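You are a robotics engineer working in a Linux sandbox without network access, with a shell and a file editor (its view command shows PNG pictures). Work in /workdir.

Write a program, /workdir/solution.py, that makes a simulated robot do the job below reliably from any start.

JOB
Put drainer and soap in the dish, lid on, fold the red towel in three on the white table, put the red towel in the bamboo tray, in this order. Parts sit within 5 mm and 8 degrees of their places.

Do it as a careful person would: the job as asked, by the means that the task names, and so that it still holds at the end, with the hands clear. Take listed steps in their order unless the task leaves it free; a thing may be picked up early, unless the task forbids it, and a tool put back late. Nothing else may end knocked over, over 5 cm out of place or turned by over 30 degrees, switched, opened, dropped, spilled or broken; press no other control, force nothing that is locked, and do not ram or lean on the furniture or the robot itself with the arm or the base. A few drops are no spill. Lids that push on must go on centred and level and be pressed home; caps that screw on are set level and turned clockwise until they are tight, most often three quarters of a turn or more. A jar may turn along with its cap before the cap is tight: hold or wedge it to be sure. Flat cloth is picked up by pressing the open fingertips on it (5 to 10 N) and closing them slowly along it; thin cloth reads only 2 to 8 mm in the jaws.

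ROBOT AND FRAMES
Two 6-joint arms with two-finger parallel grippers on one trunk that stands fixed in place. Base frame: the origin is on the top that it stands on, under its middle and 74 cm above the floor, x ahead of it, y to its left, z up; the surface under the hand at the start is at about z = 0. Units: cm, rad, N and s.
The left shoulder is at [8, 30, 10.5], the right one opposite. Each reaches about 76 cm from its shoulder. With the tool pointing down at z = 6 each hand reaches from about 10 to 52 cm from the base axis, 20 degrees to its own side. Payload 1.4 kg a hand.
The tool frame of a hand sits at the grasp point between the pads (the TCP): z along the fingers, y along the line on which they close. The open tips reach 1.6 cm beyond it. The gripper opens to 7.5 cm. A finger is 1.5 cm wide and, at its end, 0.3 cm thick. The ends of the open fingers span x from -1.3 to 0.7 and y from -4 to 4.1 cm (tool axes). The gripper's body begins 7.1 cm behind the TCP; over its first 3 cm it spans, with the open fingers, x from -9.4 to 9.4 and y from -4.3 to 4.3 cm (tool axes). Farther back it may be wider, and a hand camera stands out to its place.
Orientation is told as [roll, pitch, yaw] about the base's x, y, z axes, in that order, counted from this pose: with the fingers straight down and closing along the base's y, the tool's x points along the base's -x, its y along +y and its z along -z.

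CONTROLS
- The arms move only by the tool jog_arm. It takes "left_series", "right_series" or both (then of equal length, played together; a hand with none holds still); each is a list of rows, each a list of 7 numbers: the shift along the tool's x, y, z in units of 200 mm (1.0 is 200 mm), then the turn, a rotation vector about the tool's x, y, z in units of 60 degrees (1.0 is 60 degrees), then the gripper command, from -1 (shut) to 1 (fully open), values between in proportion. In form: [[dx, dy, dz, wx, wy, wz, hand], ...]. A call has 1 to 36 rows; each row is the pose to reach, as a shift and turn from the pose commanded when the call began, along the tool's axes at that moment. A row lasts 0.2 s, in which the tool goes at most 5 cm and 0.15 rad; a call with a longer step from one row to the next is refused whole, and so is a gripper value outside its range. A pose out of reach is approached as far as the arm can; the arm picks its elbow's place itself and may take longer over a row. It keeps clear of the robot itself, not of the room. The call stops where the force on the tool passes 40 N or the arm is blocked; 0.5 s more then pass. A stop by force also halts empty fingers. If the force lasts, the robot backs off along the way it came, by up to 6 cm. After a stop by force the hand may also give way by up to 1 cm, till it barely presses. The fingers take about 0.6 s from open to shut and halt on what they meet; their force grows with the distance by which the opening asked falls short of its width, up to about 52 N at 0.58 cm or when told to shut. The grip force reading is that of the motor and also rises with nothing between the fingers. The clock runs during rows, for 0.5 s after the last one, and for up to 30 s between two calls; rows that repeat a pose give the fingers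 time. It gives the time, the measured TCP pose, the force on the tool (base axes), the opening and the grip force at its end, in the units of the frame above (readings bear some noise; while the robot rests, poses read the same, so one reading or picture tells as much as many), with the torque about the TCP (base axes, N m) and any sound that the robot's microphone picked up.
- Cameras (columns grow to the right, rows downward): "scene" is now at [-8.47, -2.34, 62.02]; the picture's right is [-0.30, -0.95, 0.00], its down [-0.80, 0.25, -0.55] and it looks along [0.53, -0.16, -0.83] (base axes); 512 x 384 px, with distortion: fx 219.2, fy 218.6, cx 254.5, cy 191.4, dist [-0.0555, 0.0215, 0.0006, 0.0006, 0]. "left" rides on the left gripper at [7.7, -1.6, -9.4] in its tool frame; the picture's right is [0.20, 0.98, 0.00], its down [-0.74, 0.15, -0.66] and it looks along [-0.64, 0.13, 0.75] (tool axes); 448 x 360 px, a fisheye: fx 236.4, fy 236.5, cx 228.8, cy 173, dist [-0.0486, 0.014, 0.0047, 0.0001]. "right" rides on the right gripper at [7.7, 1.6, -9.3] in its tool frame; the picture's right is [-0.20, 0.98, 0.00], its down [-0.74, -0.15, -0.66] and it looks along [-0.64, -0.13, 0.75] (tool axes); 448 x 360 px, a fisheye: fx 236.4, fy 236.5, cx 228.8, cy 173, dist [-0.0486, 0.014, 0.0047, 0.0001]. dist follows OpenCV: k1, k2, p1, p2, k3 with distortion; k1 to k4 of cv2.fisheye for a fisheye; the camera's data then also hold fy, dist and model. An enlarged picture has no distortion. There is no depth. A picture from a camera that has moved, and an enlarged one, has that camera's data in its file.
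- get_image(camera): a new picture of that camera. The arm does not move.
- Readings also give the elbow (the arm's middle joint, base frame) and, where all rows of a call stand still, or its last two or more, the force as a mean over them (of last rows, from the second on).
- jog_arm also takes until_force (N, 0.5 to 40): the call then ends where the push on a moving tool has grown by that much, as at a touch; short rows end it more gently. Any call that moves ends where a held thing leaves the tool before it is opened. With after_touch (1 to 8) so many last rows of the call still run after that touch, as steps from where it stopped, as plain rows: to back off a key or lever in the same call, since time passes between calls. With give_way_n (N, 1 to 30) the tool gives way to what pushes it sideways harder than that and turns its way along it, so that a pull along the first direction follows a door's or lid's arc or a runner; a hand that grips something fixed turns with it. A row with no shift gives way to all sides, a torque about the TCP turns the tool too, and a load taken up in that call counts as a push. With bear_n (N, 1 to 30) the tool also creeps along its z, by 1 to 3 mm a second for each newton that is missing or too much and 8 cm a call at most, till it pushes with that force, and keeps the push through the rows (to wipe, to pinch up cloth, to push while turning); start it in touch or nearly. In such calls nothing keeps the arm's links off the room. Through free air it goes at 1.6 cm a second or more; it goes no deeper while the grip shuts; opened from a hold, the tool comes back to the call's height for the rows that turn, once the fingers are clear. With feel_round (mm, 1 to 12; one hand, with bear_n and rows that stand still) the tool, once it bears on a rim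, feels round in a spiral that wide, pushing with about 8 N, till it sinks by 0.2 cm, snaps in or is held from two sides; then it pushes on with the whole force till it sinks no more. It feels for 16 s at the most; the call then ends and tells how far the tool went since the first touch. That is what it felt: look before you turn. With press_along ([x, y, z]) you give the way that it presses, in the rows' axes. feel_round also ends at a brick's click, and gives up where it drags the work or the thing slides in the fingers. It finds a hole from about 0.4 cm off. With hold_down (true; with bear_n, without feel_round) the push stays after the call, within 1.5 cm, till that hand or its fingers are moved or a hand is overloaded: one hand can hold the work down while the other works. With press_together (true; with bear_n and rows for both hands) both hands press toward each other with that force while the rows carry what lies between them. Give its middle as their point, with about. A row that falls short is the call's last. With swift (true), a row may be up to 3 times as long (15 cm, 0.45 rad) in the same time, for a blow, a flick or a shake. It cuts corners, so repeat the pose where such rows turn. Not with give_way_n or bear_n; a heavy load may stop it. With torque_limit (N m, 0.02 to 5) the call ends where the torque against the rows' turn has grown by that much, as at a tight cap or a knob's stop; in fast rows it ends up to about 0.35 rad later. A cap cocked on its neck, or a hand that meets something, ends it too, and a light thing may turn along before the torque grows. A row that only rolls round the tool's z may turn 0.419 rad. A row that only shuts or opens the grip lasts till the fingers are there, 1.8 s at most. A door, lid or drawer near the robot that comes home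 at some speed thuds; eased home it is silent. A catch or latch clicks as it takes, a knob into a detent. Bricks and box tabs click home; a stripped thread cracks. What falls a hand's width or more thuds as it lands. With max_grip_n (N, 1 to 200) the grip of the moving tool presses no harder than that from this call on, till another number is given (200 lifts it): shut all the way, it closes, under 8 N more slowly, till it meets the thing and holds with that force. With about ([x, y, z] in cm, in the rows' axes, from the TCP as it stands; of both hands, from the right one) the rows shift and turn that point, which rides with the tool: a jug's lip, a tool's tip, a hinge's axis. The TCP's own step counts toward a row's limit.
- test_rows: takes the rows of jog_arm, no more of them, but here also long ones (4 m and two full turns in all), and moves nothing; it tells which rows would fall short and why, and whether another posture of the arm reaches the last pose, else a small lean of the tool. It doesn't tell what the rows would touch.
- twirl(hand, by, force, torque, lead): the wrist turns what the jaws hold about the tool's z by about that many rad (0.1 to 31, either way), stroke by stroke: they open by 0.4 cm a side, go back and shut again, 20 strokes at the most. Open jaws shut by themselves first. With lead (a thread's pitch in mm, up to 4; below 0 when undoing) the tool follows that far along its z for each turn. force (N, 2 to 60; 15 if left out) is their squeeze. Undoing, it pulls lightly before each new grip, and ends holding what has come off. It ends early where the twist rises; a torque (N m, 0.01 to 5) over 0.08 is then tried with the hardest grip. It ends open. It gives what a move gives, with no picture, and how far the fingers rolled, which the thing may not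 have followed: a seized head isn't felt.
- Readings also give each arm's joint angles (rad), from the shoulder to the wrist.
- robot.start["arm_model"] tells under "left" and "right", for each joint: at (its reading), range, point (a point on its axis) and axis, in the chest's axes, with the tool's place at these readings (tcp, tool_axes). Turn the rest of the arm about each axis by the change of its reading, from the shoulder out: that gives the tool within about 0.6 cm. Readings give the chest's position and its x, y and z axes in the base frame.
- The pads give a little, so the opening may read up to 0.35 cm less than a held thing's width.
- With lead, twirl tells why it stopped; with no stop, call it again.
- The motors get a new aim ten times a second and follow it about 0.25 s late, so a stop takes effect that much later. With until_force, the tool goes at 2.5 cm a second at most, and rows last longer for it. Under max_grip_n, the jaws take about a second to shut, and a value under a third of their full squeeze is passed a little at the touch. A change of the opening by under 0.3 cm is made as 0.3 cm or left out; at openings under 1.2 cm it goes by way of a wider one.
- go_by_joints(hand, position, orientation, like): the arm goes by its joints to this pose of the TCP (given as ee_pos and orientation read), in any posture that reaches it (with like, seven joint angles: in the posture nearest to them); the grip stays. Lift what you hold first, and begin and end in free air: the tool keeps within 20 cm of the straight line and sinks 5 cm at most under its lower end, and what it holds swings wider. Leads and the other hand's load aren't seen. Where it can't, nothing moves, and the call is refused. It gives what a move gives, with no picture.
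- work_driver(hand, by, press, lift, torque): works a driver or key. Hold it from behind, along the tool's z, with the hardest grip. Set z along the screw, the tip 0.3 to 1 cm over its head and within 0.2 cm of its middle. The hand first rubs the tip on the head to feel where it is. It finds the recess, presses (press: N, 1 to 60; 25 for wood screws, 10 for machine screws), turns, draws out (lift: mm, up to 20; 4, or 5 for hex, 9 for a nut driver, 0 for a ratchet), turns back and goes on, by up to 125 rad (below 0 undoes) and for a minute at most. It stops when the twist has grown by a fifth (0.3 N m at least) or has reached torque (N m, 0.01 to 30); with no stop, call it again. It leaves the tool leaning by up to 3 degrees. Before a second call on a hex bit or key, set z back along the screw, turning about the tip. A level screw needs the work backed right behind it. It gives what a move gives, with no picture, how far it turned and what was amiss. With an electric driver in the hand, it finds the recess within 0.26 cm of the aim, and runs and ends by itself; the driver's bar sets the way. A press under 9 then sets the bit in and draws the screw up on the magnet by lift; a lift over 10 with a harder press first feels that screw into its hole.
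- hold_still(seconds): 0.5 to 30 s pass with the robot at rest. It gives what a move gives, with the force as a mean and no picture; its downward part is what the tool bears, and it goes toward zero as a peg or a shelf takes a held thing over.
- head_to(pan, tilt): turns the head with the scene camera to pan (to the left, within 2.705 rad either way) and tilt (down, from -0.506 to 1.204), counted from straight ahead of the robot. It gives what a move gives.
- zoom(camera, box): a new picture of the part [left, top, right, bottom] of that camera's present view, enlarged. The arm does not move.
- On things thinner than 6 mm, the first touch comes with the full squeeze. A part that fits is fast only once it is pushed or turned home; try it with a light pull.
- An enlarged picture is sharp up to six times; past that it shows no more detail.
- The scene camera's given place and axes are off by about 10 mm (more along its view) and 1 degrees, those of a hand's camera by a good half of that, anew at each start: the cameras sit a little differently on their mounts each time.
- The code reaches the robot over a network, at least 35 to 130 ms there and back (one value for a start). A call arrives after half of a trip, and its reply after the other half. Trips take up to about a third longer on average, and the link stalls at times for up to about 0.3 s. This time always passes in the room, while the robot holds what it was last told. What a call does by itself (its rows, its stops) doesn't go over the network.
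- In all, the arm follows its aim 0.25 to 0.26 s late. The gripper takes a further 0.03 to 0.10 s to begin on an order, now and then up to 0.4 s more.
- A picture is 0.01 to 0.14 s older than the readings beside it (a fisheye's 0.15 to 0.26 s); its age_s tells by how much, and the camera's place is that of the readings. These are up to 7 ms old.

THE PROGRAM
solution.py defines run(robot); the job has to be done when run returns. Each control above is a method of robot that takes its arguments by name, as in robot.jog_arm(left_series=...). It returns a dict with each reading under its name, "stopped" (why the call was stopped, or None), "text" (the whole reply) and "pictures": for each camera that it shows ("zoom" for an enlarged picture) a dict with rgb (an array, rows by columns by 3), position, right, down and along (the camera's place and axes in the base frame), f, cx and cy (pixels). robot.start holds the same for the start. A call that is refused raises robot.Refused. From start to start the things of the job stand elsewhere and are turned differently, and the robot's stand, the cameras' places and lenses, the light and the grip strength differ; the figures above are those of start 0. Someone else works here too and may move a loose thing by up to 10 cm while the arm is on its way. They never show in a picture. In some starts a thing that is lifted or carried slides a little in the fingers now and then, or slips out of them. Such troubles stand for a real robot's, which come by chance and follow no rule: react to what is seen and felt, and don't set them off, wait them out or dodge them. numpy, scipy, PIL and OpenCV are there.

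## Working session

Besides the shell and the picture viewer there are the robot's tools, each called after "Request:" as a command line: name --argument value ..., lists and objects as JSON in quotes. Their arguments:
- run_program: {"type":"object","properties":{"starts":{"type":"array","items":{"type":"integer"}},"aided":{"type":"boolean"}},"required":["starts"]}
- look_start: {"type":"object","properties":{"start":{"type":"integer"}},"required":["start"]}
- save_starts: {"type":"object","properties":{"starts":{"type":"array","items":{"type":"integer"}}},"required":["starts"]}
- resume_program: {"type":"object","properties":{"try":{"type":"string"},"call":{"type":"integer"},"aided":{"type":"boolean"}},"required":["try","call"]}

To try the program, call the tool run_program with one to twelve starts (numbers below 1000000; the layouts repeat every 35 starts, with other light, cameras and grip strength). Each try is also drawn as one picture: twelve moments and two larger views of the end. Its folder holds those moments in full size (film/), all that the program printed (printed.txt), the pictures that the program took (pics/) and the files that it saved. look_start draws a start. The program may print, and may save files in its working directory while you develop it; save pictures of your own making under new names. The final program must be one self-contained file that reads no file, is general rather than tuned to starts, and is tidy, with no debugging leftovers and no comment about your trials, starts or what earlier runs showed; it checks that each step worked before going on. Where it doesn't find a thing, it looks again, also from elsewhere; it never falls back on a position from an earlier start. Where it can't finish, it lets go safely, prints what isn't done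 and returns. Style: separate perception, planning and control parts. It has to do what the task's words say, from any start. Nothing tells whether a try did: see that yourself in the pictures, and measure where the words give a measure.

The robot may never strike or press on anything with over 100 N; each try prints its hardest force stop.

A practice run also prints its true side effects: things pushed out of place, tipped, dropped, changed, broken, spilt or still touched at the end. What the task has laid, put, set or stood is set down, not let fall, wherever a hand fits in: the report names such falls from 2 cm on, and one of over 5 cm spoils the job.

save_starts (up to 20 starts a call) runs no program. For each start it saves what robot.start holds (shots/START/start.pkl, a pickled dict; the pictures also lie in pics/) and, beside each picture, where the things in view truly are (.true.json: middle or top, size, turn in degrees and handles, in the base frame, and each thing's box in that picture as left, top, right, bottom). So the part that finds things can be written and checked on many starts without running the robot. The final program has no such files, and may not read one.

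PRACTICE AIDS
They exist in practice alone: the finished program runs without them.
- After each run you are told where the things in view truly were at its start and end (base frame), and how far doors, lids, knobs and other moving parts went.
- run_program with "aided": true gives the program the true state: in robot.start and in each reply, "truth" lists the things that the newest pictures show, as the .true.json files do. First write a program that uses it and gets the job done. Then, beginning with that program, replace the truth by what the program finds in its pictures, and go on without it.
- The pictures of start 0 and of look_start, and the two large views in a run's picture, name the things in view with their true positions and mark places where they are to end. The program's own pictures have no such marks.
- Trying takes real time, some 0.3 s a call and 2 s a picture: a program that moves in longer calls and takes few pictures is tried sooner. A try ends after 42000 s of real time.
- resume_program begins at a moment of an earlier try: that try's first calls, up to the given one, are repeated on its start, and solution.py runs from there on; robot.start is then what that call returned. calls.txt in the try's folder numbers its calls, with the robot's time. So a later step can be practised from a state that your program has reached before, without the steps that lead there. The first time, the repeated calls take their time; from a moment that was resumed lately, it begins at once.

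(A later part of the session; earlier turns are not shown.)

```bash
cd /workdir && cat dev/src/40_percep.py dev/src/42_things.py
```

```text
# ======================================================================================================================
# Perception: cameras and colours
# ======================================================================================================================

@dataclass
class View:
    """A picture with its camera.

    The columns of `axes` are the picture's right, its down and the line of sight; `hidden` marks the robot itself.
    """
    rgb: np.ndarray
    position: np.ndarray
    axes: np.ndarray
    matrix: np.ndarray
    distortion: np.ndarray
    fisheye: bool
    hidden: np.ndarray = False

    @classmethod
    def of(cls, picture):
        matrix = np.array([[picture["f"], 0, picture["cx"]], [0, picture.get("fy", picture["f"]), picture["cy"]],
                           [0, 0, 1.0]])
        axes = Rotation.from_matrix(np.array([picture["right"], picture["down"], picture["along"]]).T).as_matrix()
        return cls(np.asarray(picture["rgb"]), np.array(picture["position"], float), axes, matrix,
                   np.array(picture.get("dist", np.zeros(5)), float), picture.get("model") == "fisheye")

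    def moved(self, correction):
        """The same picture from a camera that is shifted and turned by six numbers in its own axes."""
        return replace(self, position=self.position + self.axes @ correction[:3],
                       axes=self.axes @ rotation_matrix(correction[3:]))

    def project(self, points):
        local = (np.asarray(points, float) - self.position) @ self.axes
        across = np.maximum(np.hypot(local[..., 0], local[..., 1]), 1e-9)
        if self.fisheye:
            angle = np.arctan2(across, local[..., 2])
            flat = local[..., :2] * (angle * np.polyval([*self.distortion[::-1], 1], angle ** 2) / across)[..., None]
        else:
            k1, k2, p1, p2, k3 = self.distortion
            x, y = np.moveaxis(local[..., :2] / np.maximum(local[..., 2:], 1e-3), -1, 0)
            r2 = x * x + y * y
            gain = np.polyval([k3, k2, k1, 1], np.minimum(r2, 3.0))
            flat = np.stack([x * gain + 2 * p1 * x * y + p2 * (r2 + 2 * x * x),
                             y * gain + 2 * p2 * x * y + p1 * (r2 + 2 * y * y)], -1)
        return flat * self.matrix[[0, 1], [0, 1]] + self.matrix[:2, 2]

    def rays(self, pixels):
        pixels = np.asarray(pixels, float)
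        flat = (pixels - self.matrix[:2, 2]) / self.matrix[[0, 1], [0, 1]]
        if self.fisheye:
            angle = radius = np.maximum(np.linalg.norm(flat, axis=-1, keepdims=True), 1e-9)
            for _ in range(6):
                angle = radius / np.polyval([*self.distortion[::-1], 1], angle ** 2)
            local = np.concatenate([flat / radius * np.sin(angle), np.cos(angle)], -1)
        else:
            if self.distortion.any():
                flat = cv2.undistortPoints(pixels.reshape(-1, 1, 2), self.matrix, self.distortion).reshape(flat.shape)
            local = unit(at_height(flat, 1.0))
        return local @ self.axes.T

    def on_plane(self, pixels, height):
        """Where the pixels' rays meet the level plane at this height."""
        rays = self.rays(pixels)
        return self.position + rays * ((height - self.position[2]) / np.minimum(rays[..., 2], -1e-3))[..., None]

    def sees(self, points, border=2):
        pixels = self.project(points)
        ahead = (np.asarray(points, float) - self.position) @ self.axes[:, 2] > 0.5
        return ahead & np.all((pixels >= border) & (pixels < np.array(self.rgb.shape[1::-1]) - 1 - border), -1)


def sample(image, pixels):
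    """Interpolated values of an image at an array of pixel places."""
    pixels = np.asarray(pixels, np.float32)
    grid = pixels.reshape(-1, pixels.shape[-2], 2) if pixels.ndim > 1 else pixels.reshape(1, 1, 2)
    values = cv2.remap(image, grid, None, cv2.INTER_LINEAR, borderMode=cv2.BORDER_REPLICATE)
    return values.reshape(pixels.shape[:-1] + image.shape[2:])


def scale_at(view, point):
    """Pixels to a centimetre."""
    return np.linalg.norm(view.project(point + 0.1 * view.axes[:, 0]) - view.project(point)) * 10


def hull_mask(view, groups, margin=0.0):
    """The pixels inside the convex hull of any of these groups of pixels, or within a margin of it."""
    mask = np.zeros(view.rgb.shape[:2], np.uint8)
    for pixels in groups:
        hull = cv2.convexHull(np.clip(np.round(pixels), -4000, 4000).astype(np.int32).reshape(-1, 2))
        cv2.fillPoly(mask, [hull], 1)
        cv2.polylines(mask, [hull], True, 1, 1 + int(2 * margin))
    return mask.astype(bool)


# Hue, how far it may stray (degrees) and the least saturation of each material, after white balance.
COLOURS = {"red": (6, 14, 0.38), "wood": (35, 13, 0.29), "teal": (176, 30, 0.12), "purple": (276, 42, 0.12)}
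FINGERTIP = np.array([0.48, 0.17, 1.6])
FINGER = np.array([[0.55, 0, 1.6], [0.55, 0.35, 1.6], [-0.6, 0, 1.6], [0.6, 0, -1], [-1.3, 0, -1], [0.5, 2.4, -5],
                   [0.5, 2.6, -7], [0.3, 0, -7], [-4, 0, -7], [-4, 2.6, -7], [-0.3, 1.3, -2]])
PLATE_HOLES = np.array([[4, 21, 0.1], [8, 21, 0.1], [4, 25, 0.1], [8, 25, 0.1], [4, 35, 0.1], [4, 39, 0.1]])


def white_point(rgb):
    """The colour of the bright, nearly grey surfaces in a picture, with a mean of one."""
    pixels = rgb[::3, ::3].reshape(-1, 3).astype(np.float32)
    high, low = pixels.max(1), pixels.min(1)
    pixels = pixels[(high < 250) & (low > 0.55 * high) & (low > 40)]
    if len(pixels) < 200:
        return None
    pixels = pixels[pixels.sum(1) >= np.percentile(pixels.sum(1), 60)]
    return np.median(pixels / pixels.mean(1, keepdims=True), 0)


def balanced(rgb, white):
    """The picture as floats without its colour cast; burnt-out pixels stay white."""
    rgb = rgb.astype(np.float32)
    burnt = np.clip((rgb.max(-1, keepdims=True) - 240) / 15, 0, 1) * (rgb.min(-1, keepdims=True) > 190)
    return (rgb / white * (1 - burnt) + rgb.max(-1, keepdims=True) * burnt).astype(np.float32) / 255


def colour_strength(rgb, material):
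    """How much each pixel looks like the material, from 0 to 1."""
    hue, spread, saturation = COLOURS[material]
    hsv = cv2.cvtColor(cv2.GaussianBlur(rgb, (0, 0), 0.8), cv2.COLOR_RGB2HSV)
    by_hue = 0.5 + (spread - np.abs(wrap(hsv[..., 0] - hue, 360))) / (0.6 * spread)
    by_saturation = 0.5 + (hsv[..., 1] - saturation) / min(1.2 * saturation, 0.2)
    by_chroma = hsv[..., 1] * hsv[..., 2] / 0.045 - 0.5
    return np.clip(np.minimum(np.minimum(by_hue, by_saturation), by_chroma), 0, 1)


def colour_mask(rgb, material):
    return colour_strength(rgb, material) > 0.5


def fingertips(pose, opening):
    """The two corners of the fingers that stand out farthest in the hand's own picture."""
    return pose[0] + (FINGERTIP + [0, opening / 2, 0]) * [[1, -1, 1], [1, 1, 1]] @ pose[1].T


def find_fingertip(brightness, guess):
    """The apex of the dark finger that reaches up to about this pixel, or None where the contrast is poor."""
    zoom, (left, top) = 4, np.round(guess).astype(int) - (28, 24)
    window = cv2.resize(brightness[top:top + 64, left:left + 56], None, fx=zoom, fy=zoom, interpolation=cv2.INTER_CUBIC)
    dark, bright = np.percentile(window, 6), np.percentile(window[:40 * zoom], 30)
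    if bright < 1.7 * dark + 0.06:
        return None
    labels, _ = ndimage.label(window < (1.2 * dark + 0.8 * bright) / 2)
    at_foot = np.bincount(labels[-1], minlength=2)[1:]
    rows, columns = np.nonzero(labels == at_foot.argmax() + 1)
    if not at_foot.any() or rows.min() == 0:
        return None
    apex = rows < rows.min() + 2 * zoom
    return (np.array([columns[apex].mean(), rows.min()]) + 0.5) / zoom - 0.5 + (left, top)


def mount_correction(view, tips, brightness):
    """The shift of a hand's camera that puts the fingertips where its picture shows them, or None."""
    found = [find_fingertip(brightness, pixel) for pixel in view.project(tips)]
    if any(pixel is None for pixel in found):
        return None
    spread = np.array([0.3, 0.3, 0.75, 0.008, 0.008, 0.008])
    fit = least_squares(lambda x: np.append((view.moved(x * spread).project(tips) - found).ravel() / 0.5, x), np.zeros(6))
    return fit.x * spread if fit.cost < 14 else None


def find_holes(view, holes):
    """Pairs of a base plate's hole and the pixel at which a close-up shows it."""
    brightness = cv2.GaussianBlur(view.rgb.max(-1), (0, 0), 1.0)
    size = np.linalg.norm(view.project(holes[0] + [0, 0.55, 0]) - view.project(holes[0]))
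    plate = cv2.morphologyEx(brightness, cv2.MORPH_OPEN, np.ones((int(2 * size), int(2 * size))))
    table = np.percentile(brightness, 80)
    labels, count = ndimage.label((brightness - plate > 0.35 * (table - plate)) & (plate < 0.62 * table))
    spots = []
    for index, box in enumerate(ndimage.find_objects(labels), 1):
        rows, columns = np.nonzero(labels[box] == index)
        extent = np.array([np.ptp(columns), np.ptp(rows)]) + 1
        if extent.min() > 0.7 * size and extent.max() < 1.5 * size and len(rows) > 0.65 * extent.prod():
            spots.append((columns.mean() + box[1].start, rows.mean() + box[0].start))
    if not spots:
        return []
    offsets = np.array(spots)[None] - view.project(holes)[:, None]
    misses = np.linalg.norm(offsets[None] - offsets.reshape(-1, 1, 1, 2), axis=-1)
    votes = (misses.min(2) < 1.2 * size).sum(1) - np.linalg.norm(offsets.reshape(-1, 2), axis=1) / (7 * size)
    misses = misses[votes.argmax()]
    return [(hole, spots[row.argmin()]) for hole, row in zip(holes, misses) if row.min() < 1.2 * size]


def scene_correction(whole, close_ups):
    """The shift of the scene camera that puts the holes of the base plates where the close-ups show them, or None."""
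    holes, pixels = [], []
    for hand, view in close_ups.items():
        found = find_holes(view, PLATE_HOLES * [1, SIDE[hand], 1])
        if len(found) < 3:
            return None
        holes += [hole for hole, _ in found]
        pixels += [whole.project(view.on_plane(pixel, 0.0)) for _, pixel in found]
    spread = np.array([0.6, 0.6, 0.9, 0.011, 0.011, 0.011])
    holes, pixels = np.array(holes), np.array(pixels)
    while len(holes) >= 6:
        fit = least_squares(lambda x: np.append((whole.moved(x * spread).project(holes) - pixels).ravel() / 0.08, x),
                            np.zeros(6))
        misses = np.linalg.norm(fit.fun[:-6].reshape(-1, 2), axis=1)
        if misses.max() < 4:
            return fit.x * spread
        holes, pixels = np.delete(holes, misses.argmax(), 0), np.delete(pixels, misses.argmax(), 0)
    return None


def robot_mask(view, camera, arms):
    """The part of a picture that the robot hides."""
    if camera in HANDS:
        fingers = [placed((FINGER + [0, arms.width(camera) / 2, 0]) * [1, side, 1], arms.pose(camera)) for side in (-1, 1)]
        unlit = ndimage.binary_opening(view.rgb.max(-1) < 0.1, iterations=4)
        return hull_mask(view, [view.project(finger) for finger in fingers], 3) | ndimage.binary_dilation(unlit, iterations=4)
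    groups = []
    for hand in HANDS:
        for centre, radius in list(zip(*arm_spheres(hand, arms.joints(hand), arms.width(hand))))[5:]:
            ray = unit(centre - view.position)
            if ray @ view.axes[:, 2] > 0.5:
                across = unit(np.cross(ray, view.axes[:, 1]))
                ring = direction(np.arange(0, 6.2, 0.52)) @ np.stack([across, np.cross(ray, across)])
                groups.append(view.project(centre + radius * ring))
    return hull_mask(view, groups)


class Eyes:
    """Takes pictures, and gives them free of colour cast and with the cameras' places corrected."""

    def __init__(self, arms):
        self.arms = arms
        self.white = {camera: np.ones(3) for camera in ("scene", *HANDS)}
        self.correction = {camera: np.zeros(6) for camera in self.white}
        self.mounts = {hand: [] for hand in HANDS}
        for camera, picture in arms.reading.get("pictures", {}).items():
            self.develop(camera, picture)

    def develop(self, camera, picture):
        view = View.of(picture)
        white = white_point(view.rgb)
        if white is not None:
            self.white[camera] = white
        view.rgb = balanced(view.rgb, self.white[camera])
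        if camera in HANDS and self.arms.opening[camera] == OPEN and len(self.mounts[camera]) < 5:
            tips = fingertips(self.arms.pose(camera), self.arms.width(camera))
            mount = mount_correction(view, tips, view.rgb.max(-1))
            if mount is not None:
                self.mounts[camera].append(mount)
                self.correction[camera] = np.median(self.mounts[camera], 0)
        return self.corrected(camera, view)

    def corrected(self, camera, view):
        view = view.moved(self.correction[camera])
        return replace(view, hidden=robot_mask(view, camera, self.arms))

    def look(self, camera):
        return self.develop(camera, self.arms.call("get_image", camera=camera)["pictures"][camera])

    def enlarge(self, camera, whole, points):
        """A close-up that holds these points; `whole` is a picture of that camera from where it is now."""
        pixels = whole.project(np.reshape(points, (-1, 3)))
        frame = np.array(whole.rgb.shape[1::-1], float)
        size = frame * np.clip((np.ptp(pixels, axis=0) / frame).max(), 1 / 6, 0.98)
        corner = np.clip((pixels.min(0) + pixels.max(0) - size) / 2, 0, frame - size - 0.01)
        reply = self.arms.call("zoom", camera=camera, box=[float(value) for value in (*corner, *(corner + size))])
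        view = View.of(reply["pictures"]["zoom"])
        view.rgb = balanced(view.rgb, self.white[camera])
        return self.corrected(camera, view)

    def calibrate_scene(self):
        """Corrects the scene camera's place by the base plates, which have to be in view."""
        self.correction["scene"] = np.zeros(6)
        whole = self.look("scene")
        plates = {hand: self.enlarge("scene", whole, arm_base(hand) + [[-6, -13, 0], [6, 13, 0]]) for hand in HANDS}
        correction = scene_correction(whole, plates)
        if correction is not None:
            self.correction["scene"] = correction
        return correction is not None
# ======================================================================================================================
# Perception: rigid things
# ======================================================================================================================

def rounded_ring(half_length, half_width, radius, height):
    angles = np.radians(np.arange(0, 91, 15)[None] + np.arange(0, 360, 90)[:, None])
    corners = np.array([[1, 1], [-1, 1], [-1, -1], [1, -1]]) * (half_length - radius, half_width - radius)
    return at_height((corners[:, None] + radius * direction(angles)).reshape(-1, 2), height)


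def bulged_ring(half_length, half_width, power, height):
    rays = direction(np.radians(np.arange(0, 360, 7.5)))
    return at_height(rays / np.linalg.norm(rays, power, axis=1, keepdims=True) * (half_length, half_width), height)


class Shape:
    """A thing as the convex hull of some rings. Its origin is the middle of its foot, and x runs along its length.

    Below `mirrors` its sides show the table rather than their own colour.
    """

    def __init__(self, name, material, height, rings, mirrors=-1.0):
        self.name, self.material, self.height, self.mirrors = name, material, height, mirrors
        self.points = np.concatenate(rings)
        self.half = self.points[:, :2].max(0)


DISH = Shape("dish", "teal", 1.3, [bulged_ring(6.17, 4.56, 4.9, 0.1), bulged_ring(6.2, 4.59, 4.9, 0.3),
                                   rounded_ring(5.05, 3.45, 1.65, 1.2)])
DRAINER = Shape("drainer", "wood", 1.3, [rounded_ring(4.2, 2.6, 0.1, height) for height in (0.55, 1.3)])
SOAP = Shape("soap", "purple", 1.9, [rounded_ring(3.1 - inset, 2.0 - inset, 0.6 - inset, height)
                                     for inset, height in ((0.3, 0.08), (0, 0.55), (0, 1.35), (0.3, 1.82))])
LID = Shape("lid", "teal", 6.3, [rounded_ring(5.67 - inset, 4.07 - inset, 2.1 - inset, height)
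                                 for inset, height in ((0, 0), (0, 3.6), (0.13, 4.0), (0.6, 4.2))], mirrors=3.0)
TRAY = Shape("tray", "wood", 2.8, [rounded_ring(18.5 - inset, 12.5 - inset, 1.6 - inset, height)
                                   for inset, height in ((0.2, 0), (0, 0.4), (0, 2.6), (0.2, 2.8))])
TABLE_HALF = np.array([69.0, 35.0])
SEAT = {DRAINER: 0.4, SOAP: 1.7, LID: 0.4}


def outline(view, shape, pose, count=96):
    """Evenly spaced points of the thing's outline as this camera sees it, in the thing's own frame."""
    rays = placed(shape.points, pose) - view.position
    along = unit(rays.mean(0))
    right = unit(np.cross(view.axes[:, 1], along))
    flat = rays @ np.stack([right, np.cross(along, right)], 1) / (rays @ along)[:, None]
    hull = cv2.convexHull(flat.astype(np.float32), returnPoints=False)[:, 0]
    hull = np.append(hull, hull[0])
    length = np.append(0, np.cumsum(np.linalg.norm(np.diff(flat[hull], axis=0), axis=1)))
    marks = np.linspace(0, length[-1], count, endpoint=False)
    return np.stack([np.interp(marks, length, column) for column in shape.points[hull].T], 1)


def silhouette(view, shape, pose, margin=0.0):
    pixels = view.project(placed(outline(view, shape, pose, 48), pose))
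    return hull_mask(view, [pixels], margin * scale_at(view, pose[0]))


def material_map(view, shape):
    """Where the picture shows the thing's material, with its slots filled in."""
    strength = colour_strength(view.rgb, shape.material)
    if shape is DRAINER:
        slot = int(0.45 * view.matrix[0, 0] / (view.position[2] / max(-view.axes[2, 2], 0.6))) | 1
        strength = cv2.morphologyEx(strength, cv2.MORPH_CLOSE, cv2.getStructuringElement(cv2.MORPH_ELLIPSE, (slot + 2,) * 2))
    return strength


def edges_near(strength, hidden, pixels, reach):
    """For the points of an outline: the outward normal, the place of the material's edge, and whether there is one."""
    outward = -normal(unit(np.roll(pixels, -1, 0) - np.roll(pixels, 1, 0)))
    along = np.linspace(-1.4, 1.4, 57) * reach
    places = pixels[:, None] + outward[:, None] * along[:, None]
    step = along[1] - along[0]
    blur = max(1.0 / step, 1.0)
    profile = sample(strength, places)
    fall = -ndimage.gaussian_filter1d(profile, blur, axis=1, order=1) * blur * 2.5
    beyond = np.maximum.accumulate(ndimage.uniform_filter1d(profile, 5, axis=1)[:, ::-1], 1)[:, ::-1]
    beyond = beyond[:, np.minimum(np.arange(57) + int(3 * blur) + 2, 56)]
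    best = (fall * (1.05 - beyond) * (np.abs(along) <= reach)).argmax(1).clip(1, 55)
    rows = np.arange(len(pixels))
    before, peak, after = (fall[rows, best + k] for k in (-1, 0, 1))
    offset = along[best] + step * np.clip((before - after) / np.minimum(2 * (before - 2 * peak + after), -1e-6), -1, 1)
    edges = pixels + outward * offset[:, None]
    inside = np.all((edges > 3) & (edges < np.array(strength.shape[::-1]) - 4), 1)
    unknown = (sample(hidden, edges) > 0.1) | (sample(hidden, pixels) > 0.1) | ~inside
    return outward, edges, peak > 0.2, unknown


def shifted(pose, change):
    return pose[0] + change[:3], rotation_matrix(change[3:]) @ pose[1]


ON_TABLE = np.array([5, 5, 1e-3, 1e-4, 1e-4, 1])


def fit_outline(view, shape, pose, spread=ON_TABLE, hidden=False, reaches=(1.2, 0.6, 0.3, 0.25)):
    """The pose near this one in which the outline lies on the picture's edges.

    Also gives the share of the outline's visible part that agrees, and the share of it that is visible.
    """
    strength, hidden = material_map(view, shape), (view.hidden | hidden).astype(np.float32)
    change = np.zeros(6)
    for reach in reaches:
        now = shifted(pose, change * spread)
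        points = outline(view, shape, now)
        scale = scale_at(view, now[0])
        outward, edges, found, unknown = edges_near(strength, hidden, view.project(placed(points, now)),
                                                    max(reach * scale, 2.5))
        unknown |= points[:, 2] < shape.mirrors
        found, noise = found & ~unknown, 0.03 * scale + 0.5

        def misses(x):
            return ((view.project(placed(points, shifted(pose, x * spread))) - edges) * outward).sum(1)

        def costs(x):
            error = misses(x)[found] / (noise + 0.25 * (reach - reaches[-1]) * scale)
            return np.append(np.sign(error) * np.sqrt(np.log1p(error ** 2)) * 0.6, x)

        change = least_squares(costs, change, method="lm", diff_step=1e-4, xtol=1e-4).x
    agrees = found & (np.abs(misses(change)) < 2 * noise)
    return shifted(pose, change * spread), agrees.sum() / max((~unknown).sum(), 1), (~unknown).mean()


def search_outline(view, shape, pose, reach, turns=(0.0,), hidden=False):
    """The pose, slid sideways by up to `reach` and turned, whose outline best parts the material from what is round it."""
    strength, known = material_map(view, shape), (~(view.hidden | hidden)).astype(np.float32)
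    band = 0.09 * shape.half[0] + 0.1
    slides = at_height(square_grid((0, 0), reach, band * 0.8).reshape(-1, 2), 0.0)
    best = (-np.inf, pose)
    for turn in turns:
        turned = (pose[0], turn_about(2, turn) @ pose[1])
        points = outline(view, shape, turned, 40)
        pixels = view.project(placed(points, turned))
        outward = -normal(unit(np.roll(pixels, -1, 0) - np.roll(pixels, 1, 0))) * band * scale_at(view, pose[0])
        keep = points[:, 2] >= shape.mirrors
        pixels = view.project(placed(points[keep], turned) + slides[:, None])
        inner, outer = pixels - outward[keep], pixels + outward[keep]
        weight = sample(known, inner) * sample(known, outer)
        scores = ((sample(strength, inner) - sample(strength, outer)) * weight).sum(1) / (weight.sum(1) + 5)
        if scores.max() > best[0]:
            best = (scores.max(), (pose[0] + slides[scores.argmax()], turned[1]))
    return best[1], best[0]


def find_table(view):
    """The pose of the table top: the rectangle that is brighter than its surroundings all along its edge."""
    length, width = (2 * TABLE_HALF).astype(int)
    white = np.log(view.rgb.min(-1) + 0.05)
    known = (view.rgb.max(-1) > 0.15) & ~colour_mask(view.rgb, "red") & ~colour_mask(view.rgb, "teal")
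    best = (-np.inf, None)
    for yaw in np.radians(np.arange(0, 180, 1.0)):
        grid = placed(at_height(square_grid((0, 0), 120, 1.0), 0.0), standing((25, 10), yaw))
        pixels = view.project(grid)
        values, seen = sample(white, pixels), sample(known.astype(np.float32), pixels) * view.sees(grid)
        score = 0.0
        for axis, span, gap in ((0, length, width), (1, width, length)):
            rise = np.clip(np.roll(values, -1, axis) - np.roll(values, 1, axis), -0.25, 0.25)
            rise *= np.roll(seen, -1, axis) * np.roll(seen, 1, axis)
            rise = ndimage.uniform_filter1d(rise, span, 1 - axis, mode="constant") * span
            score += ndimage.shift(rise, np.eye(2)[axis] * gap / 2, order=0)
            score -= ndimage.shift(rise, -np.eye(2)[axis] * gap / 2, order=0)
        if score.max() > best[0]:
            best = (score.max(), standing(grid.reshape(-1, 3)[score.argmax()], yaw))
    return best[1]


def table_margin(table, points):
    """How far inside the table's edge the points are."""
    local = (np.asarray(points, float)[..., :2] - table[0][:2]) @ table[1][:2, :2]
    return (TABLE_HALF - np.abs(local)).min(-1)


def patches(view, table, material, size, height, without=False):
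    """The places on the table where most of a material lies within about `size`, the best first."""
    grid = at_height(square_grid((35, 10), 85, 0.5), height)
    strength = colour_strength(view.rgb, material) * ~(view.hidden | without)
    amount = sample(strength.astype(np.float32), view.project(grid)) * view.sees(grid) * (table_margin(table, grid) > -1)
    amount = cv2.GaussianBlur(amount, (0, 0), size)
    peaks = (amount == ndimage.maximum_filter(amount, int(3 * size) | 1)) & (amount > 0.1)
    return grid[peaks][np.argsort(-amount[peaks])][:, :2]
```

```bash
cd /workdir && cat dev/src/44_scene.py dev/src/45_towel.py dev/src/50_plan.py dev/src/52_plan_parts.py
```

```text
# ======================================================================================================================
# Perception: the scene
# ======================================================================================================================

ALL_TURNS = np.radians(np.arange(0, 180, 10))
IN_AIR = np.array([1.5, 1.5, 1.0, 0.05, 0.05, 0.1])


@dataclass
class Scene:
    """What is known of the table top: the things' poses, other tall things, and points of the towel with its height."""
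    table: tuple
    poses: dict = field(default_factory=dict)
    clutter: list = field(default_factory=list)
    cloth: np.ndarray = field(default_factory=lambda: np.zeros((0, 3)))

    def rest_height(self, shape, xy):
        in_dish = shape in SEAT and DISH in self.poses and distance(xy, self.poses[DISH][0]) < 2.5
        return SEAT[shape] if in_dish else 0.0

    def seat(self, shape):
        """Where a part belongs."""
        return raised(self.poses[DISH], SEAT[shape])

    def seat_error(self, shape):
        """How far a part is from its place, and by what angle."""
        pose, seat = self.poses[shape], self.seat(shape)
        return np.linalg.norm(pose[0] - seat[0]), abs(wrap(yaw_of(pose) - yaw_of(seat), np.pi))


def confusing(view, shape, poses):
    """The part of a picture in which other things cover this one's outline or blend with it."""
    mask = np.zeros(view.rgb.shape[:2], bool)
    for other, pose in poses.items():
        above = shape in poses and pose[0][2] + other.height > poses[shape][0][2] + shape.height + 0.2
        if other is not shape and (above or other.material == shape.material) and view.sees(pose[0], -200):
            mask |= silhouette(view, other, pose, 0.25)
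    return mask


def around(pose, shape, margin):
    return placed(shape.points * (1 + margin / np.append(shape.half, shape.height)), pose)


def fit_on_table(view, shape, pose, scene, reach, turns):
    hidden = confusing(view, shape, {**scene.poses, shape: pose})
    pose, _ = search_outline(view, shape, pose, reach, turns, hidden)
    pose = standing(pose[0], yaw_of(pose), scene.rest_height(shape, pose[0]))
    reaches = (2.0, 1.0, 0.6) if shape is TRAY else (0.9, 0.5, 0.3, 0.25)
    pose, agrees, visible = fit_outline(view, shape, pose, ON_TABLE, hidden, reaches)
    return standing(pose[0], yaw_of(pose), pose[0][2]), agrees * min(visible / 0.2, 1)


def find_thing(eyes, camera, whole, shape, scene):
    """Looks for a thing where it was last seen, then wherever its colour shows. Gives its pose, or None."""
    sure, best = 0.85 if shape.material == "teal" else 0.6, (None, 0.4)
    if shape in scene.poses:
        last = scene.poses[shape]
        last = standing(last[0], yaw_of(last), scene.rest_height(shape, last[0]))
        view = eyes.enlarge(camera, whole, around(last, shape, 2.5))
        best = max(best, fit_on_table(view, shape, last, scene, 1.0, (-0.12, 0.0, 0.12)), key=lambda fit: fit[1])
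    others = {other: pose for other, pose in scene.poses.items() if other.material == shape.material}
    size = 16 if shape is TRAY else 5
    for xy in patches(whole, scene.table, shape.material, size, 1.0, confusing(whole, shape, others))[:4]:
        if best[1] > sure:
            break
        guess = standing(xy, 0.0, scene.rest_height(shape, xy))
        view = eyes.enlarge(camera, whole, at_height(square_grid(xy, shape.half[0] + 5, 2), 1.0))
        best = max(best, fit_on_table(view, shape, guess, scene, 0.25 * size + 2.5, ALL_TURNS), key=lambda fit: fit[1])
    note('found', shape.name, best[1], best[0] and best[0][0])
    return best[0]


def find_clutter(view, scene):
    """Places of greenish things other than the dish and its lid."""
    known = [pose[0] for shape, pose in scene.poses.items() if shape.material == "teal"]
    return [xy for xy in patches(view, scene.table, "teal", 5, 6.0) if all(distance(xy, place) > 11 for place in known)]


def cloth_points(view, table):
    """Points that cover the towel, with a guess at its height: low near its outline, higher within."""
    grid, strength = square_grid((35, 10), 75, 1.0), colour_strength(view.rgb, "red")
    levels = np.array([sample(strength, view.project(at_height(grid, z))) > 0.5 for z in np.arange(0.3, 6, 1.0)])
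    red = ndimage.binary_opening(levels[0] & view.sees(at_height(grid, 0)) & (table_margin(table, grid) > -8))
    height = np.minimum(1.2 * ndimage.distance_transform_edt(red), np.cumprod(levels, 0).sum(0))
    return at_height(grid, height)[::2, ::2][red[::2, ::2]]


def fit_by_hand(view, shape, poses, reach, spread=IN_AIR):
    """The pose of a thing in a hand's picture, as the arm's readings place it, or None if it is not about there."""
    hidden = confusing(view, shape, poses)
    pose = search_outline(view, shape, poses[shape], reach, (-0.1, 0.0, 0.1), hidden)[0] if reach else poses[shape]
    pose, agrees, visible = fit_outline(view, shape, pose, spread, hidden, (0.9, 0.5, 0.3, 0.25))
    note('fit', shape.name, agrees, visible, pose[0] - poses[shape][0], np.degrees(rotation_vector(pose[1] @ poses[shape][1].T)))
    keep_fit(view, shape, pose, hidden)
    return pose if agrees > 0.55 and visible > 0.12 else None
# ======================================================================================================================
# Perception: the towel
# ======================================================================================================================

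CLOTH = 0.3


def cloth_map(view, grid, height):
    """For points of a level plane: 1 where the picture shows the towel, -1 where something bright, else 0."""
    red = colour_mask(view.rgb, "red")
    brightness = view.rgb.max(-1)
    unknown = ndimage.binary_dilation(~red & (brightness < 0.3 * np.percentile(brightness, 90)), iterations=1)
    signs = np.where(red, 1.0, np.where(unknown, 0.0, -1.0)).astype(np.float32)
    points = at_height(grid, height)
    return sample(signs, view.project(points)) * view.sees(points).astype(np.float32)


def find_corner(view, guess, inward, height=CLOTH, reach=3.0):
    """The towel's corner near a guess: its tip, the heading that halves it and how well a wedge fits there (0 to 1)."""
    radius = 3.2

    def best_wedge(centre, reach, step, middles, spreads):
        grid, offsets = square_grid(centre, reach + radius, step), square_grid((0, 0), radius, step)
        signs, out = cloth_map(view, grid, height), np.linalg.norm(offsets, axis=-1)
        fits = []
        for middle, spread in itertools.product(middles, spreads):
            beyond = np.abs(wrap(heading(offsets) - middle)) - spread
            band = (out < radius) & (out * np.sin(np.minimum(np.abs(beyond), np.pi / 2)) < 0.9)
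            inside, outside = band & (beyond < 0), band & (beyond > 0)
            wedge = (inside / inside.sum() - outside / outside.sum()).astype(np.float32) / 2
            _, score, _, (column, row) = cv2.minMaxLoc(cv2.matchTemplate(signs, wedge, cv2.TM_CCORR))
            fits.append((grid[row + len(offsets) // 2, column + len(offsets) // 2], middle, score))
        return max(fits, key=lambda fit: fit[2])

    tip, middle, _ = best_wedge(guess, reach, 0.2, inward + np.radians(np.arange(-36, 37, 9)), np.radians([38, 45]))
    return best_wedge(tip, 0.6, 0.1, middle + np.radians([-6, -3, 0, 3, 6]), np.radians([36, 41, 45, 50]))


# ======================================================================================================================
# Planning
# ======================================================================================================================

class Obstacles:
    """What stands on the table, as upright blocks: x, y, yaw, half length, half width, corner radius and height."""

    def __init__(self, scene, without=()):
        rows = [(*xy, 0, 6, 6, 6, 12) for xy in scene.clutter]
        rows += [(x, y, 0, 1.3, 1.3, 1.3, z) for x, y, z in scene.cloth]
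        for shape, pose in scene.poses.items():
            if shape not in without:
                x, y, z = pose[0]
                rows.append((x, y, yaw_of(pose), *shape.half, 0.2 * shape.half.min(), z + shape.points[:, 2].max()))
                rows.append((x, y, 0, 1, 1, 1, z + shape.height))
        along = scene.table[1][:2, 0]
        along = along * np.sign(along @ (scene.poses[TRAY][0] - scene.table[0])[:2])
        rows.append((*(scene.table[0][:2] + along * (TABLE_HALF[0] + 50)), heading(along), 51, 150, 1, 200))
        self.blocks = np.array(rows, float)

    def gap(self, centres, radii):
        """The least gap between the blocks and a set of spheres, or each of an array of such sets."""
        x, y, yaw, half_length, half_width, radius, height = self.blocks.T
        dx, dy = centres[..., :1] - x, centres[..., 1:2] - y
        along = np.abs(dx * np.cos(yaw) + dy * np.sin(yaw)) - half_length + radius
        across = np.abs(dy * np.cos(yaw) - dx * np.sin(yaw)) - half_width + radius
        side = np.hypot(np.maximum(along, 0), np.maximum(across, 0)) + np.minimum(np.maximum(along, across), 0) - radius
        top = centres[..., 2:] - height
        apart = np.hypot(np.maximum(side, 0), np.maximum(top, 0)) + np.minimum(np.maximum(side, top), 0)
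        return (apart.min(-1) - radii).min(-1)

    def arm_gap(self, hand, joints, opening):
        """The least gap between an arm and the blocks, the robot itself or, but for the fingers, the table."""
        centres, radii = arm_spheres(hand, joints, opening)
        table = (centres[..., 7:-6, 2] - radii[7:-6]).min(-1)
        return np.minimum(np.minimum(self.gap(centres[..., 7:, :], radii[7:]), table), own_gap((centres, radii)))

    def allow(self, hand, poses, opening, room=0.08, gap=0.5):
        """Which of an array of tool poses the arm can take up."""
        joints = inverse(hand, *poses)
        allowed = np.array(joint_room(joints) > room)
        allowed[allowed] = self.arm_gap(hand, joints[allowed], opening) > gap
        return allowed


def other_hand(hand):
    return HANDS[1 - HANDS.index(hand)]


RAISED = np.array([PARKED[1:5], [0.0, 1.45, 1.2, np.pi / 2], [0.45, 1.1, 0.95, np.pi / 2]])


def joint_path(hand, start, goal, opening, obstacles, other):
    """The shortest of a few ways through free air, as closely spaced joint angles, or None."""
    def above(joints, by):
        tcp, rot = forward(hand, joints)
        options = [inverse(hand, tcp + by * UP, rotation_matrix(-lean * at_height(normal(direction(bearing(hand, tcp))), 0)) @ rot)
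                   for lean in (0.0, 0.15, 0.3, 0.5)]
        return [option for option in options if joint_room(option) > 0.03][:1]

    def vias(joints):
        return above(joints, 5) + above(joints, 12) + [np.array([joints[0], *posture, joints[5]]) for posture in RAISED]

    ways = [[start, *first, *second, goal] for first in [[], *zip(vias(start))] for second in [[], *zip(vias(goal))]]
    for way in sorted(ways, key=lambda way: np.linalg.norm(np.diff(way, axis=0), axis=1).sum()):
        path = np.vstack([start, resample(way, (np.abs(np.diff(way, axis=0)).max(1) / 0.04).astype(int) + 1)])
        spheres = arm_spheres(hand, path, opening)
        tips = spheres[0][:, -2:]
        gaps = np.min([obstacles.arm_gap(hand, path, opening), sphere_gap(spheres, other), tips[..., 2].min(1)], 0)
        gone = np.append(0, np.cumsum(np.linalg.norm(np.diff(tips[:, 0], axis=0), axis=1)))
        if np.all(gaps >= np.minimum(np.minimum(gaps[0] + 0.15 * gone, gaps[-1] + 0.15 * (gone[-1] - gone)) - 0.4, 2.5)):
            return path
    return None


def rows_needed(hand, path):
    """For each point of a path of joint angles, how many rows it takes to get there."""
    tcps, rots = forward(hand, path)
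    turns = np.linalg.norm(rotation_vector(np.swapaxes(rots[:-1], 1, 2) @ rots[1:]), axis=1)
    shifts = np.linalg.norm(np.diff(tcps, axis=0), axis=1)
    return np.append(0, np.cumsum(np.maximum(np.maximum(turns / Arms.ROW_TURN, shifts / Arms.ROW_SHIFT), 1e-6))) * 1.06


def spread_over(hand, path, count):
    """So many points of a path of joint angles, equally far apart in rows."""
    rows = rows_needed(hand, path)
    return np.stack([np.interp(np.linspace(0, rows[-1], count + 1)[1:], rows, column) for column in path.T], 1)


SWINGS = np.stack(np.meshgrid(np.arange(-1.68, 1.7, 0.12), np.arange(-1.2, 1.21, 0.15), np.arange(-0.8, 0.81, 0.2)),
                  -1).reshape(-1, 3)
SWUNG = turn_about(2, SWINGS[:, 2]) @ turn_about(1, SWINGS[:, 1]) @ turn_about(0, SWINGS[:, 0])


def steer(hand, start, tips, wanted, stiffness, others=None):
    """Poses along a path of the fingertips that keep the arm in reach and clear, and that turn smoothly.

    Stiffness is the cost of leaving the wanted orientation about each of the tool's axes.
    """
    layers, last, total = [], Rotation.from_matrix(start).as_quat()[None], np.zeros(1)
    for index, (tip, rot, weights) in enumerate(zip(tips, wanted, stiffness)):
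        options, cost = rot @ SWUNG, SWINGS ** 2 @ weights
        joints = inverse(hand, tcp_for(tip, options), options)
        keep = np.flatnonzero(joint_room(joints) > 0.08)
        keep = keep[np.argsort(cost[keep])[:500]]
        spheres = arm_spheres(hand, joints[keep])
        clear = (own_gap(spheres) > 1.5) & ((spheres[0][:, 9:-4, 2] - spheres[1][9:-4]).min(-1) > 1.0)
        if others is not None:
            clear &= sphere_gap(spheres, others[index]) > 1.5
        keep = keep[clear]
        if not len(keep):
            return None
        quats = Rotation.from_matrix(options[keep]).as_quat()
        through = total + (2 * np.arccos(np.clip(np.abs(quats @ last.T), 0, 1))) ** 2
        total, last = through.min(1) + cost[keep], quats
        layers.append((options[keep], through.argmin(1)))
    pick, chosen = total.argmin(), []
    for options, came_from in reversed(layers):
        chosen.append(options[pick])
        pick = came_from[pick]
    return [(tcp_for(tip, rot), rot) for tip, rot in zip(tips, reversed(chosen))]


def resample(corners, counts):
    """Points along a polyline, so many to each leg; the first corner is left out."""
    corners = np.array(corners, float)
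    return np.concatenate([np.linspace(a, b, n + 1)[1:] for a, b, n in zip(corners, corners[1:], counts)])


# ======================================================================================================================
# Planning: moving the parts
# ======================================================================================================================

@dataclass(frozen=True)
class Handling:
    """How a part is held: at what height, how far the tips reach past that, and how high its foot is carried."""
    hold_height: float
    depth: float
    carry_height: float
    over_dish: float
    widths: dict


HANDLING = {DRAINER: Handling(0.95, 0.5, 3.0, 3.0, {0: 5.2, 180: 5.2}),
            SOAP: Handling(1.05, 0.6, 3.2, 3.2, {0: 4.0, 180: 4.0, 90: 6.2, 270: 6.2}),
            LID: Handling(5.8, 1.0, 3.0, 4.5, dict.fromkeys(range(0, 360, 15), 2.0))}
HOVER = 3.2


@dataclass
class Transfer:
    """One hand's way of taking a part to a goal. `grip` is the tool's pose in the part's frame."""
    hand: str
    grip: tuple
    width: float
    goal: tuple
    into_dish: bool

    @property
    def opening(self):
        return min(self.width + 2.6, OPEN)


class Grips:
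    """All the ways of holding a part, as tool poses in the part's frame."""

    def __init__(self, shape):
        handling = HANDLING[shape]
        yaws, tilts = np.array(list(itertools.product(handling.widths, np.arange(-0.6, 0.61, 0.075)))).T
        self.widths = np.array([handling.widths[yaw] for yaw in yaws])
        self.rots = tool_axes(np.radians(yaws), tilts)
        self.tcps = tcp_for(handling.hold_height * UP + handling.depth * self.rots[..., 2], self.rots)
        self.cost = 2 * np.abs(tilts) + 1.5 * (self.widths > 6)

    def costs(self, hand, pose, lift, obstacles):
        """For each grip, how awkward it is with the part at this pose and up to `lift` above; infinite if it can't be."""
        tcps, rots = placed(self.tcps, pose), pose[1] @ self.rots
        allowed = obstacles.allow(hand, (tcps + lift * UP, rots), 0.0, room=0.04)
        for width in np.unique(self.widths):
            pick = allowed & (self.widths == width)
            allowed[pick] = obstacles.allow(hand, (tcps[pick], rots[pick]), min(width + 2.6, OPEN), gap=0.1)
        joints = inverse(hand, tcps, rots)
        cost = 3 * np.maximum(0.25 - joint_room(joints), 0) + 0.08 * joints[:, 5] ** 2
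        return np.where(allowed, cost, np.inf)


def footprint(shape, pose, margin=0.3):
    """Spheres along the lower edge of a thing, for one pose or an array of them."""
    ring = at_height(square_grid((0, 0), 1, 0.5).reshape(-1, 2) * (shape.half - 0.5), 0.5)
    return pose[0][..., None, :] + ring @ np.swapaxes(pose[1], -1, -2), np.full(len(ring), 0.5 + margin)


def body_gap(points):
    """How far points near the table are from the arms' base plates and the camera pole."""
    plates = np.abs(np.abs(points[..., :2]) - (6, 30)) - (4.5, 10.5)
    return np.minimum(np.linalg.norm(np.maximum(plates, 0), axis=-1), distance(points, (0, 0)) - 5.5)


def carry_path(shape, hand, grip, start, goal, scene):
    """Tool poses that take a held part, level and low, from one pose to another, or None."""
    obstacles = Obstacles(scene, without=(shape,))
    vias = np.vstack([(start[0] + goal[0])[:2] / 2, square_grid((30, 0), 60, 4.0).reshape(-1, 2)])
    lengths = distance(vias, start[0]) + distance(vias, goal[0])
    vias = vias[np.argsort(lengths)][np.sort(lengths) < lengths[0] + 30]
    turn = wrap(yaw_of(goal) - yaw_of(start))
    for extra, via in itertools.product((0.0, 5.0), vias):
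        height = HANDLING[shape].carry_height + extra
        counts = [int(distance(via, end[0]) / 2.5) + 2 for end in (start, goal)]
        places = resample([at_height(point, height) for point in (start[0], via, goal[0])], counts)
        places = np.vstack([at_height(start[0], height), places, goal[0]])
        for end in (start[0], goal[0]):
            places[:-1, 2] = np.maximum(places[:-1, 2], end[2] - 0.3 * np.maximum(distance(places[:-1], end) - 11, 0))
        if table_margin(scene.table, places).min() < 2:
            continue
        along = np.linspace(0, 1, len(places))
        for by, power in itertools.product((turn, turn - 2 * np.pi * np.sign(turn)), (1.0, 2.5, 0.4)):
            rots = turn_about(2, yaw_of(start) + by * along ** power)
            poses = places + rots @ grip[0], rots @ grip[1]
            joints = inverse(hand, *poses)
            if joint_room(joints).min() > 0.03 and np.abs(np.diff(joints, axis=0)).max() < 1.2:
                feet = footprint(shape, (places, rots))
                if min(obstacles.gap(*feet).min(), body_gap(feet[0]).min() + 1.5, obstacles.arm_gap(hand, joints, 0).min() - 0.5) > 0:
                    return list(zip(*poses))
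    return None


def spare_places(shape, scene, near):
    """Free places on the table for a part, the nearest first."""
    places = square_grid((30, 0), 60, 4.0).reshape(-1, 2)
    radius = np.linalg.norm(shape.half) + 1.5
    gaps = Obstacles(scene, without=(shape,)).gap(at_height(places, 0.0)[:, None], np.array([radius]))
    places = places[(gaps > 0) & (table_margin(scene.table, places) > radius) & (body_gap(places) > radius)]
    return places[np.argsort(distance(places, scene.poses[shape][0]) + 0.6 * distance(places, near))]


def plan_transfer(shape, scene):
    """The way to put a part in its place or, if no hand can do that in one go, to a place from which one can."""
    grips, start, seat = Grips(shape), scene.poses[shape], scene.seat(shape)
    near = [other for other in (DISH, DRAINER, SOAP) if other in scene.poses and
            distance(scene.poses[other][0], seat[0]) < 2.5]
    at_start = Obstacles(scene, without=(shape, *near) if distance(start[0], seat[0]) < 6 else (shape,))
    at_seat, elsewhere = Obstacles(scene, without=(shape, *near)), Obstacles(scene, without=(shape,))
    seats = [(seat[0], turn_about(2, turn) @ seat[1]) for turn in (0, np.pi)]
    picks = {hand: grips.costs(hand, start, HOVER, at_start) + grips.cost for hand in HANDS}
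    lift = HANDLING[shape].over_dish - SEAT[shape]
    puts = {(hand, k): grips.costs(hand, seats[k], lift, at_seat) for hand in HANDS for k in (0, 1)}

    lifted = (at_height(start[0], HANDLING[shape].over_dish if distance(start[0], seat[0]) < 12 else 0.0), start[1])

    def best_of(options, into_dish):
        ranked = sorted(((cost[index], index, hand, goal) for hand, goal, cost in options
                         for index in np.argsort(cost)[:3] if np.isfinite(cost[index])), key=lambda option: option[0])
        for _, index, hand, goal in ranked[:5]:
            grip = grips.tcps[index], grips.rots[index]
            height = HANDLING[shape].over_dish if into_dish else HANDLING[shape].carry_height
            if carry_path(shape, hand, grip, lifted, (at_height(goal[0], height), goal[1]), scene):
                return Transfer(hand, grip, grips.widths[index], goal, into_dish)
        return None

    transfer = best_of([(hand, seats[k], picks[hand] + cost + 0.15 * abs(wrap(yaw_of(seats[k]) - yaw_of(start))))
                        for (hand, k), cost in puts.items()], True)
    if transfer:
        return transfer
    finishes = {hand: np.minimum(puts[hand, 0], puts[hand, 1]) + grips.cost for hand in HANDS}
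    options = []
    for xy in spare_places(shape, scene, seat[0])[:90:2]:
        for yaw in yaw_of(start) + np.radians(np.arange(0, 360, 30)):
            goal = standing(xy, yaw)
            costs = {hand: grips.costs(hand, goal, HOVER + 2, elsewhere) for hand in HANDS}
            after = min((costs[hand] + finishes[hand]).min() for hand in HANDS) + 0.03 * distance(xy, start[0])
            options += [(hand, goal, picks[hand] + costs[hand] + after) for hand in HANDS]
    return best_of(options, False)
```

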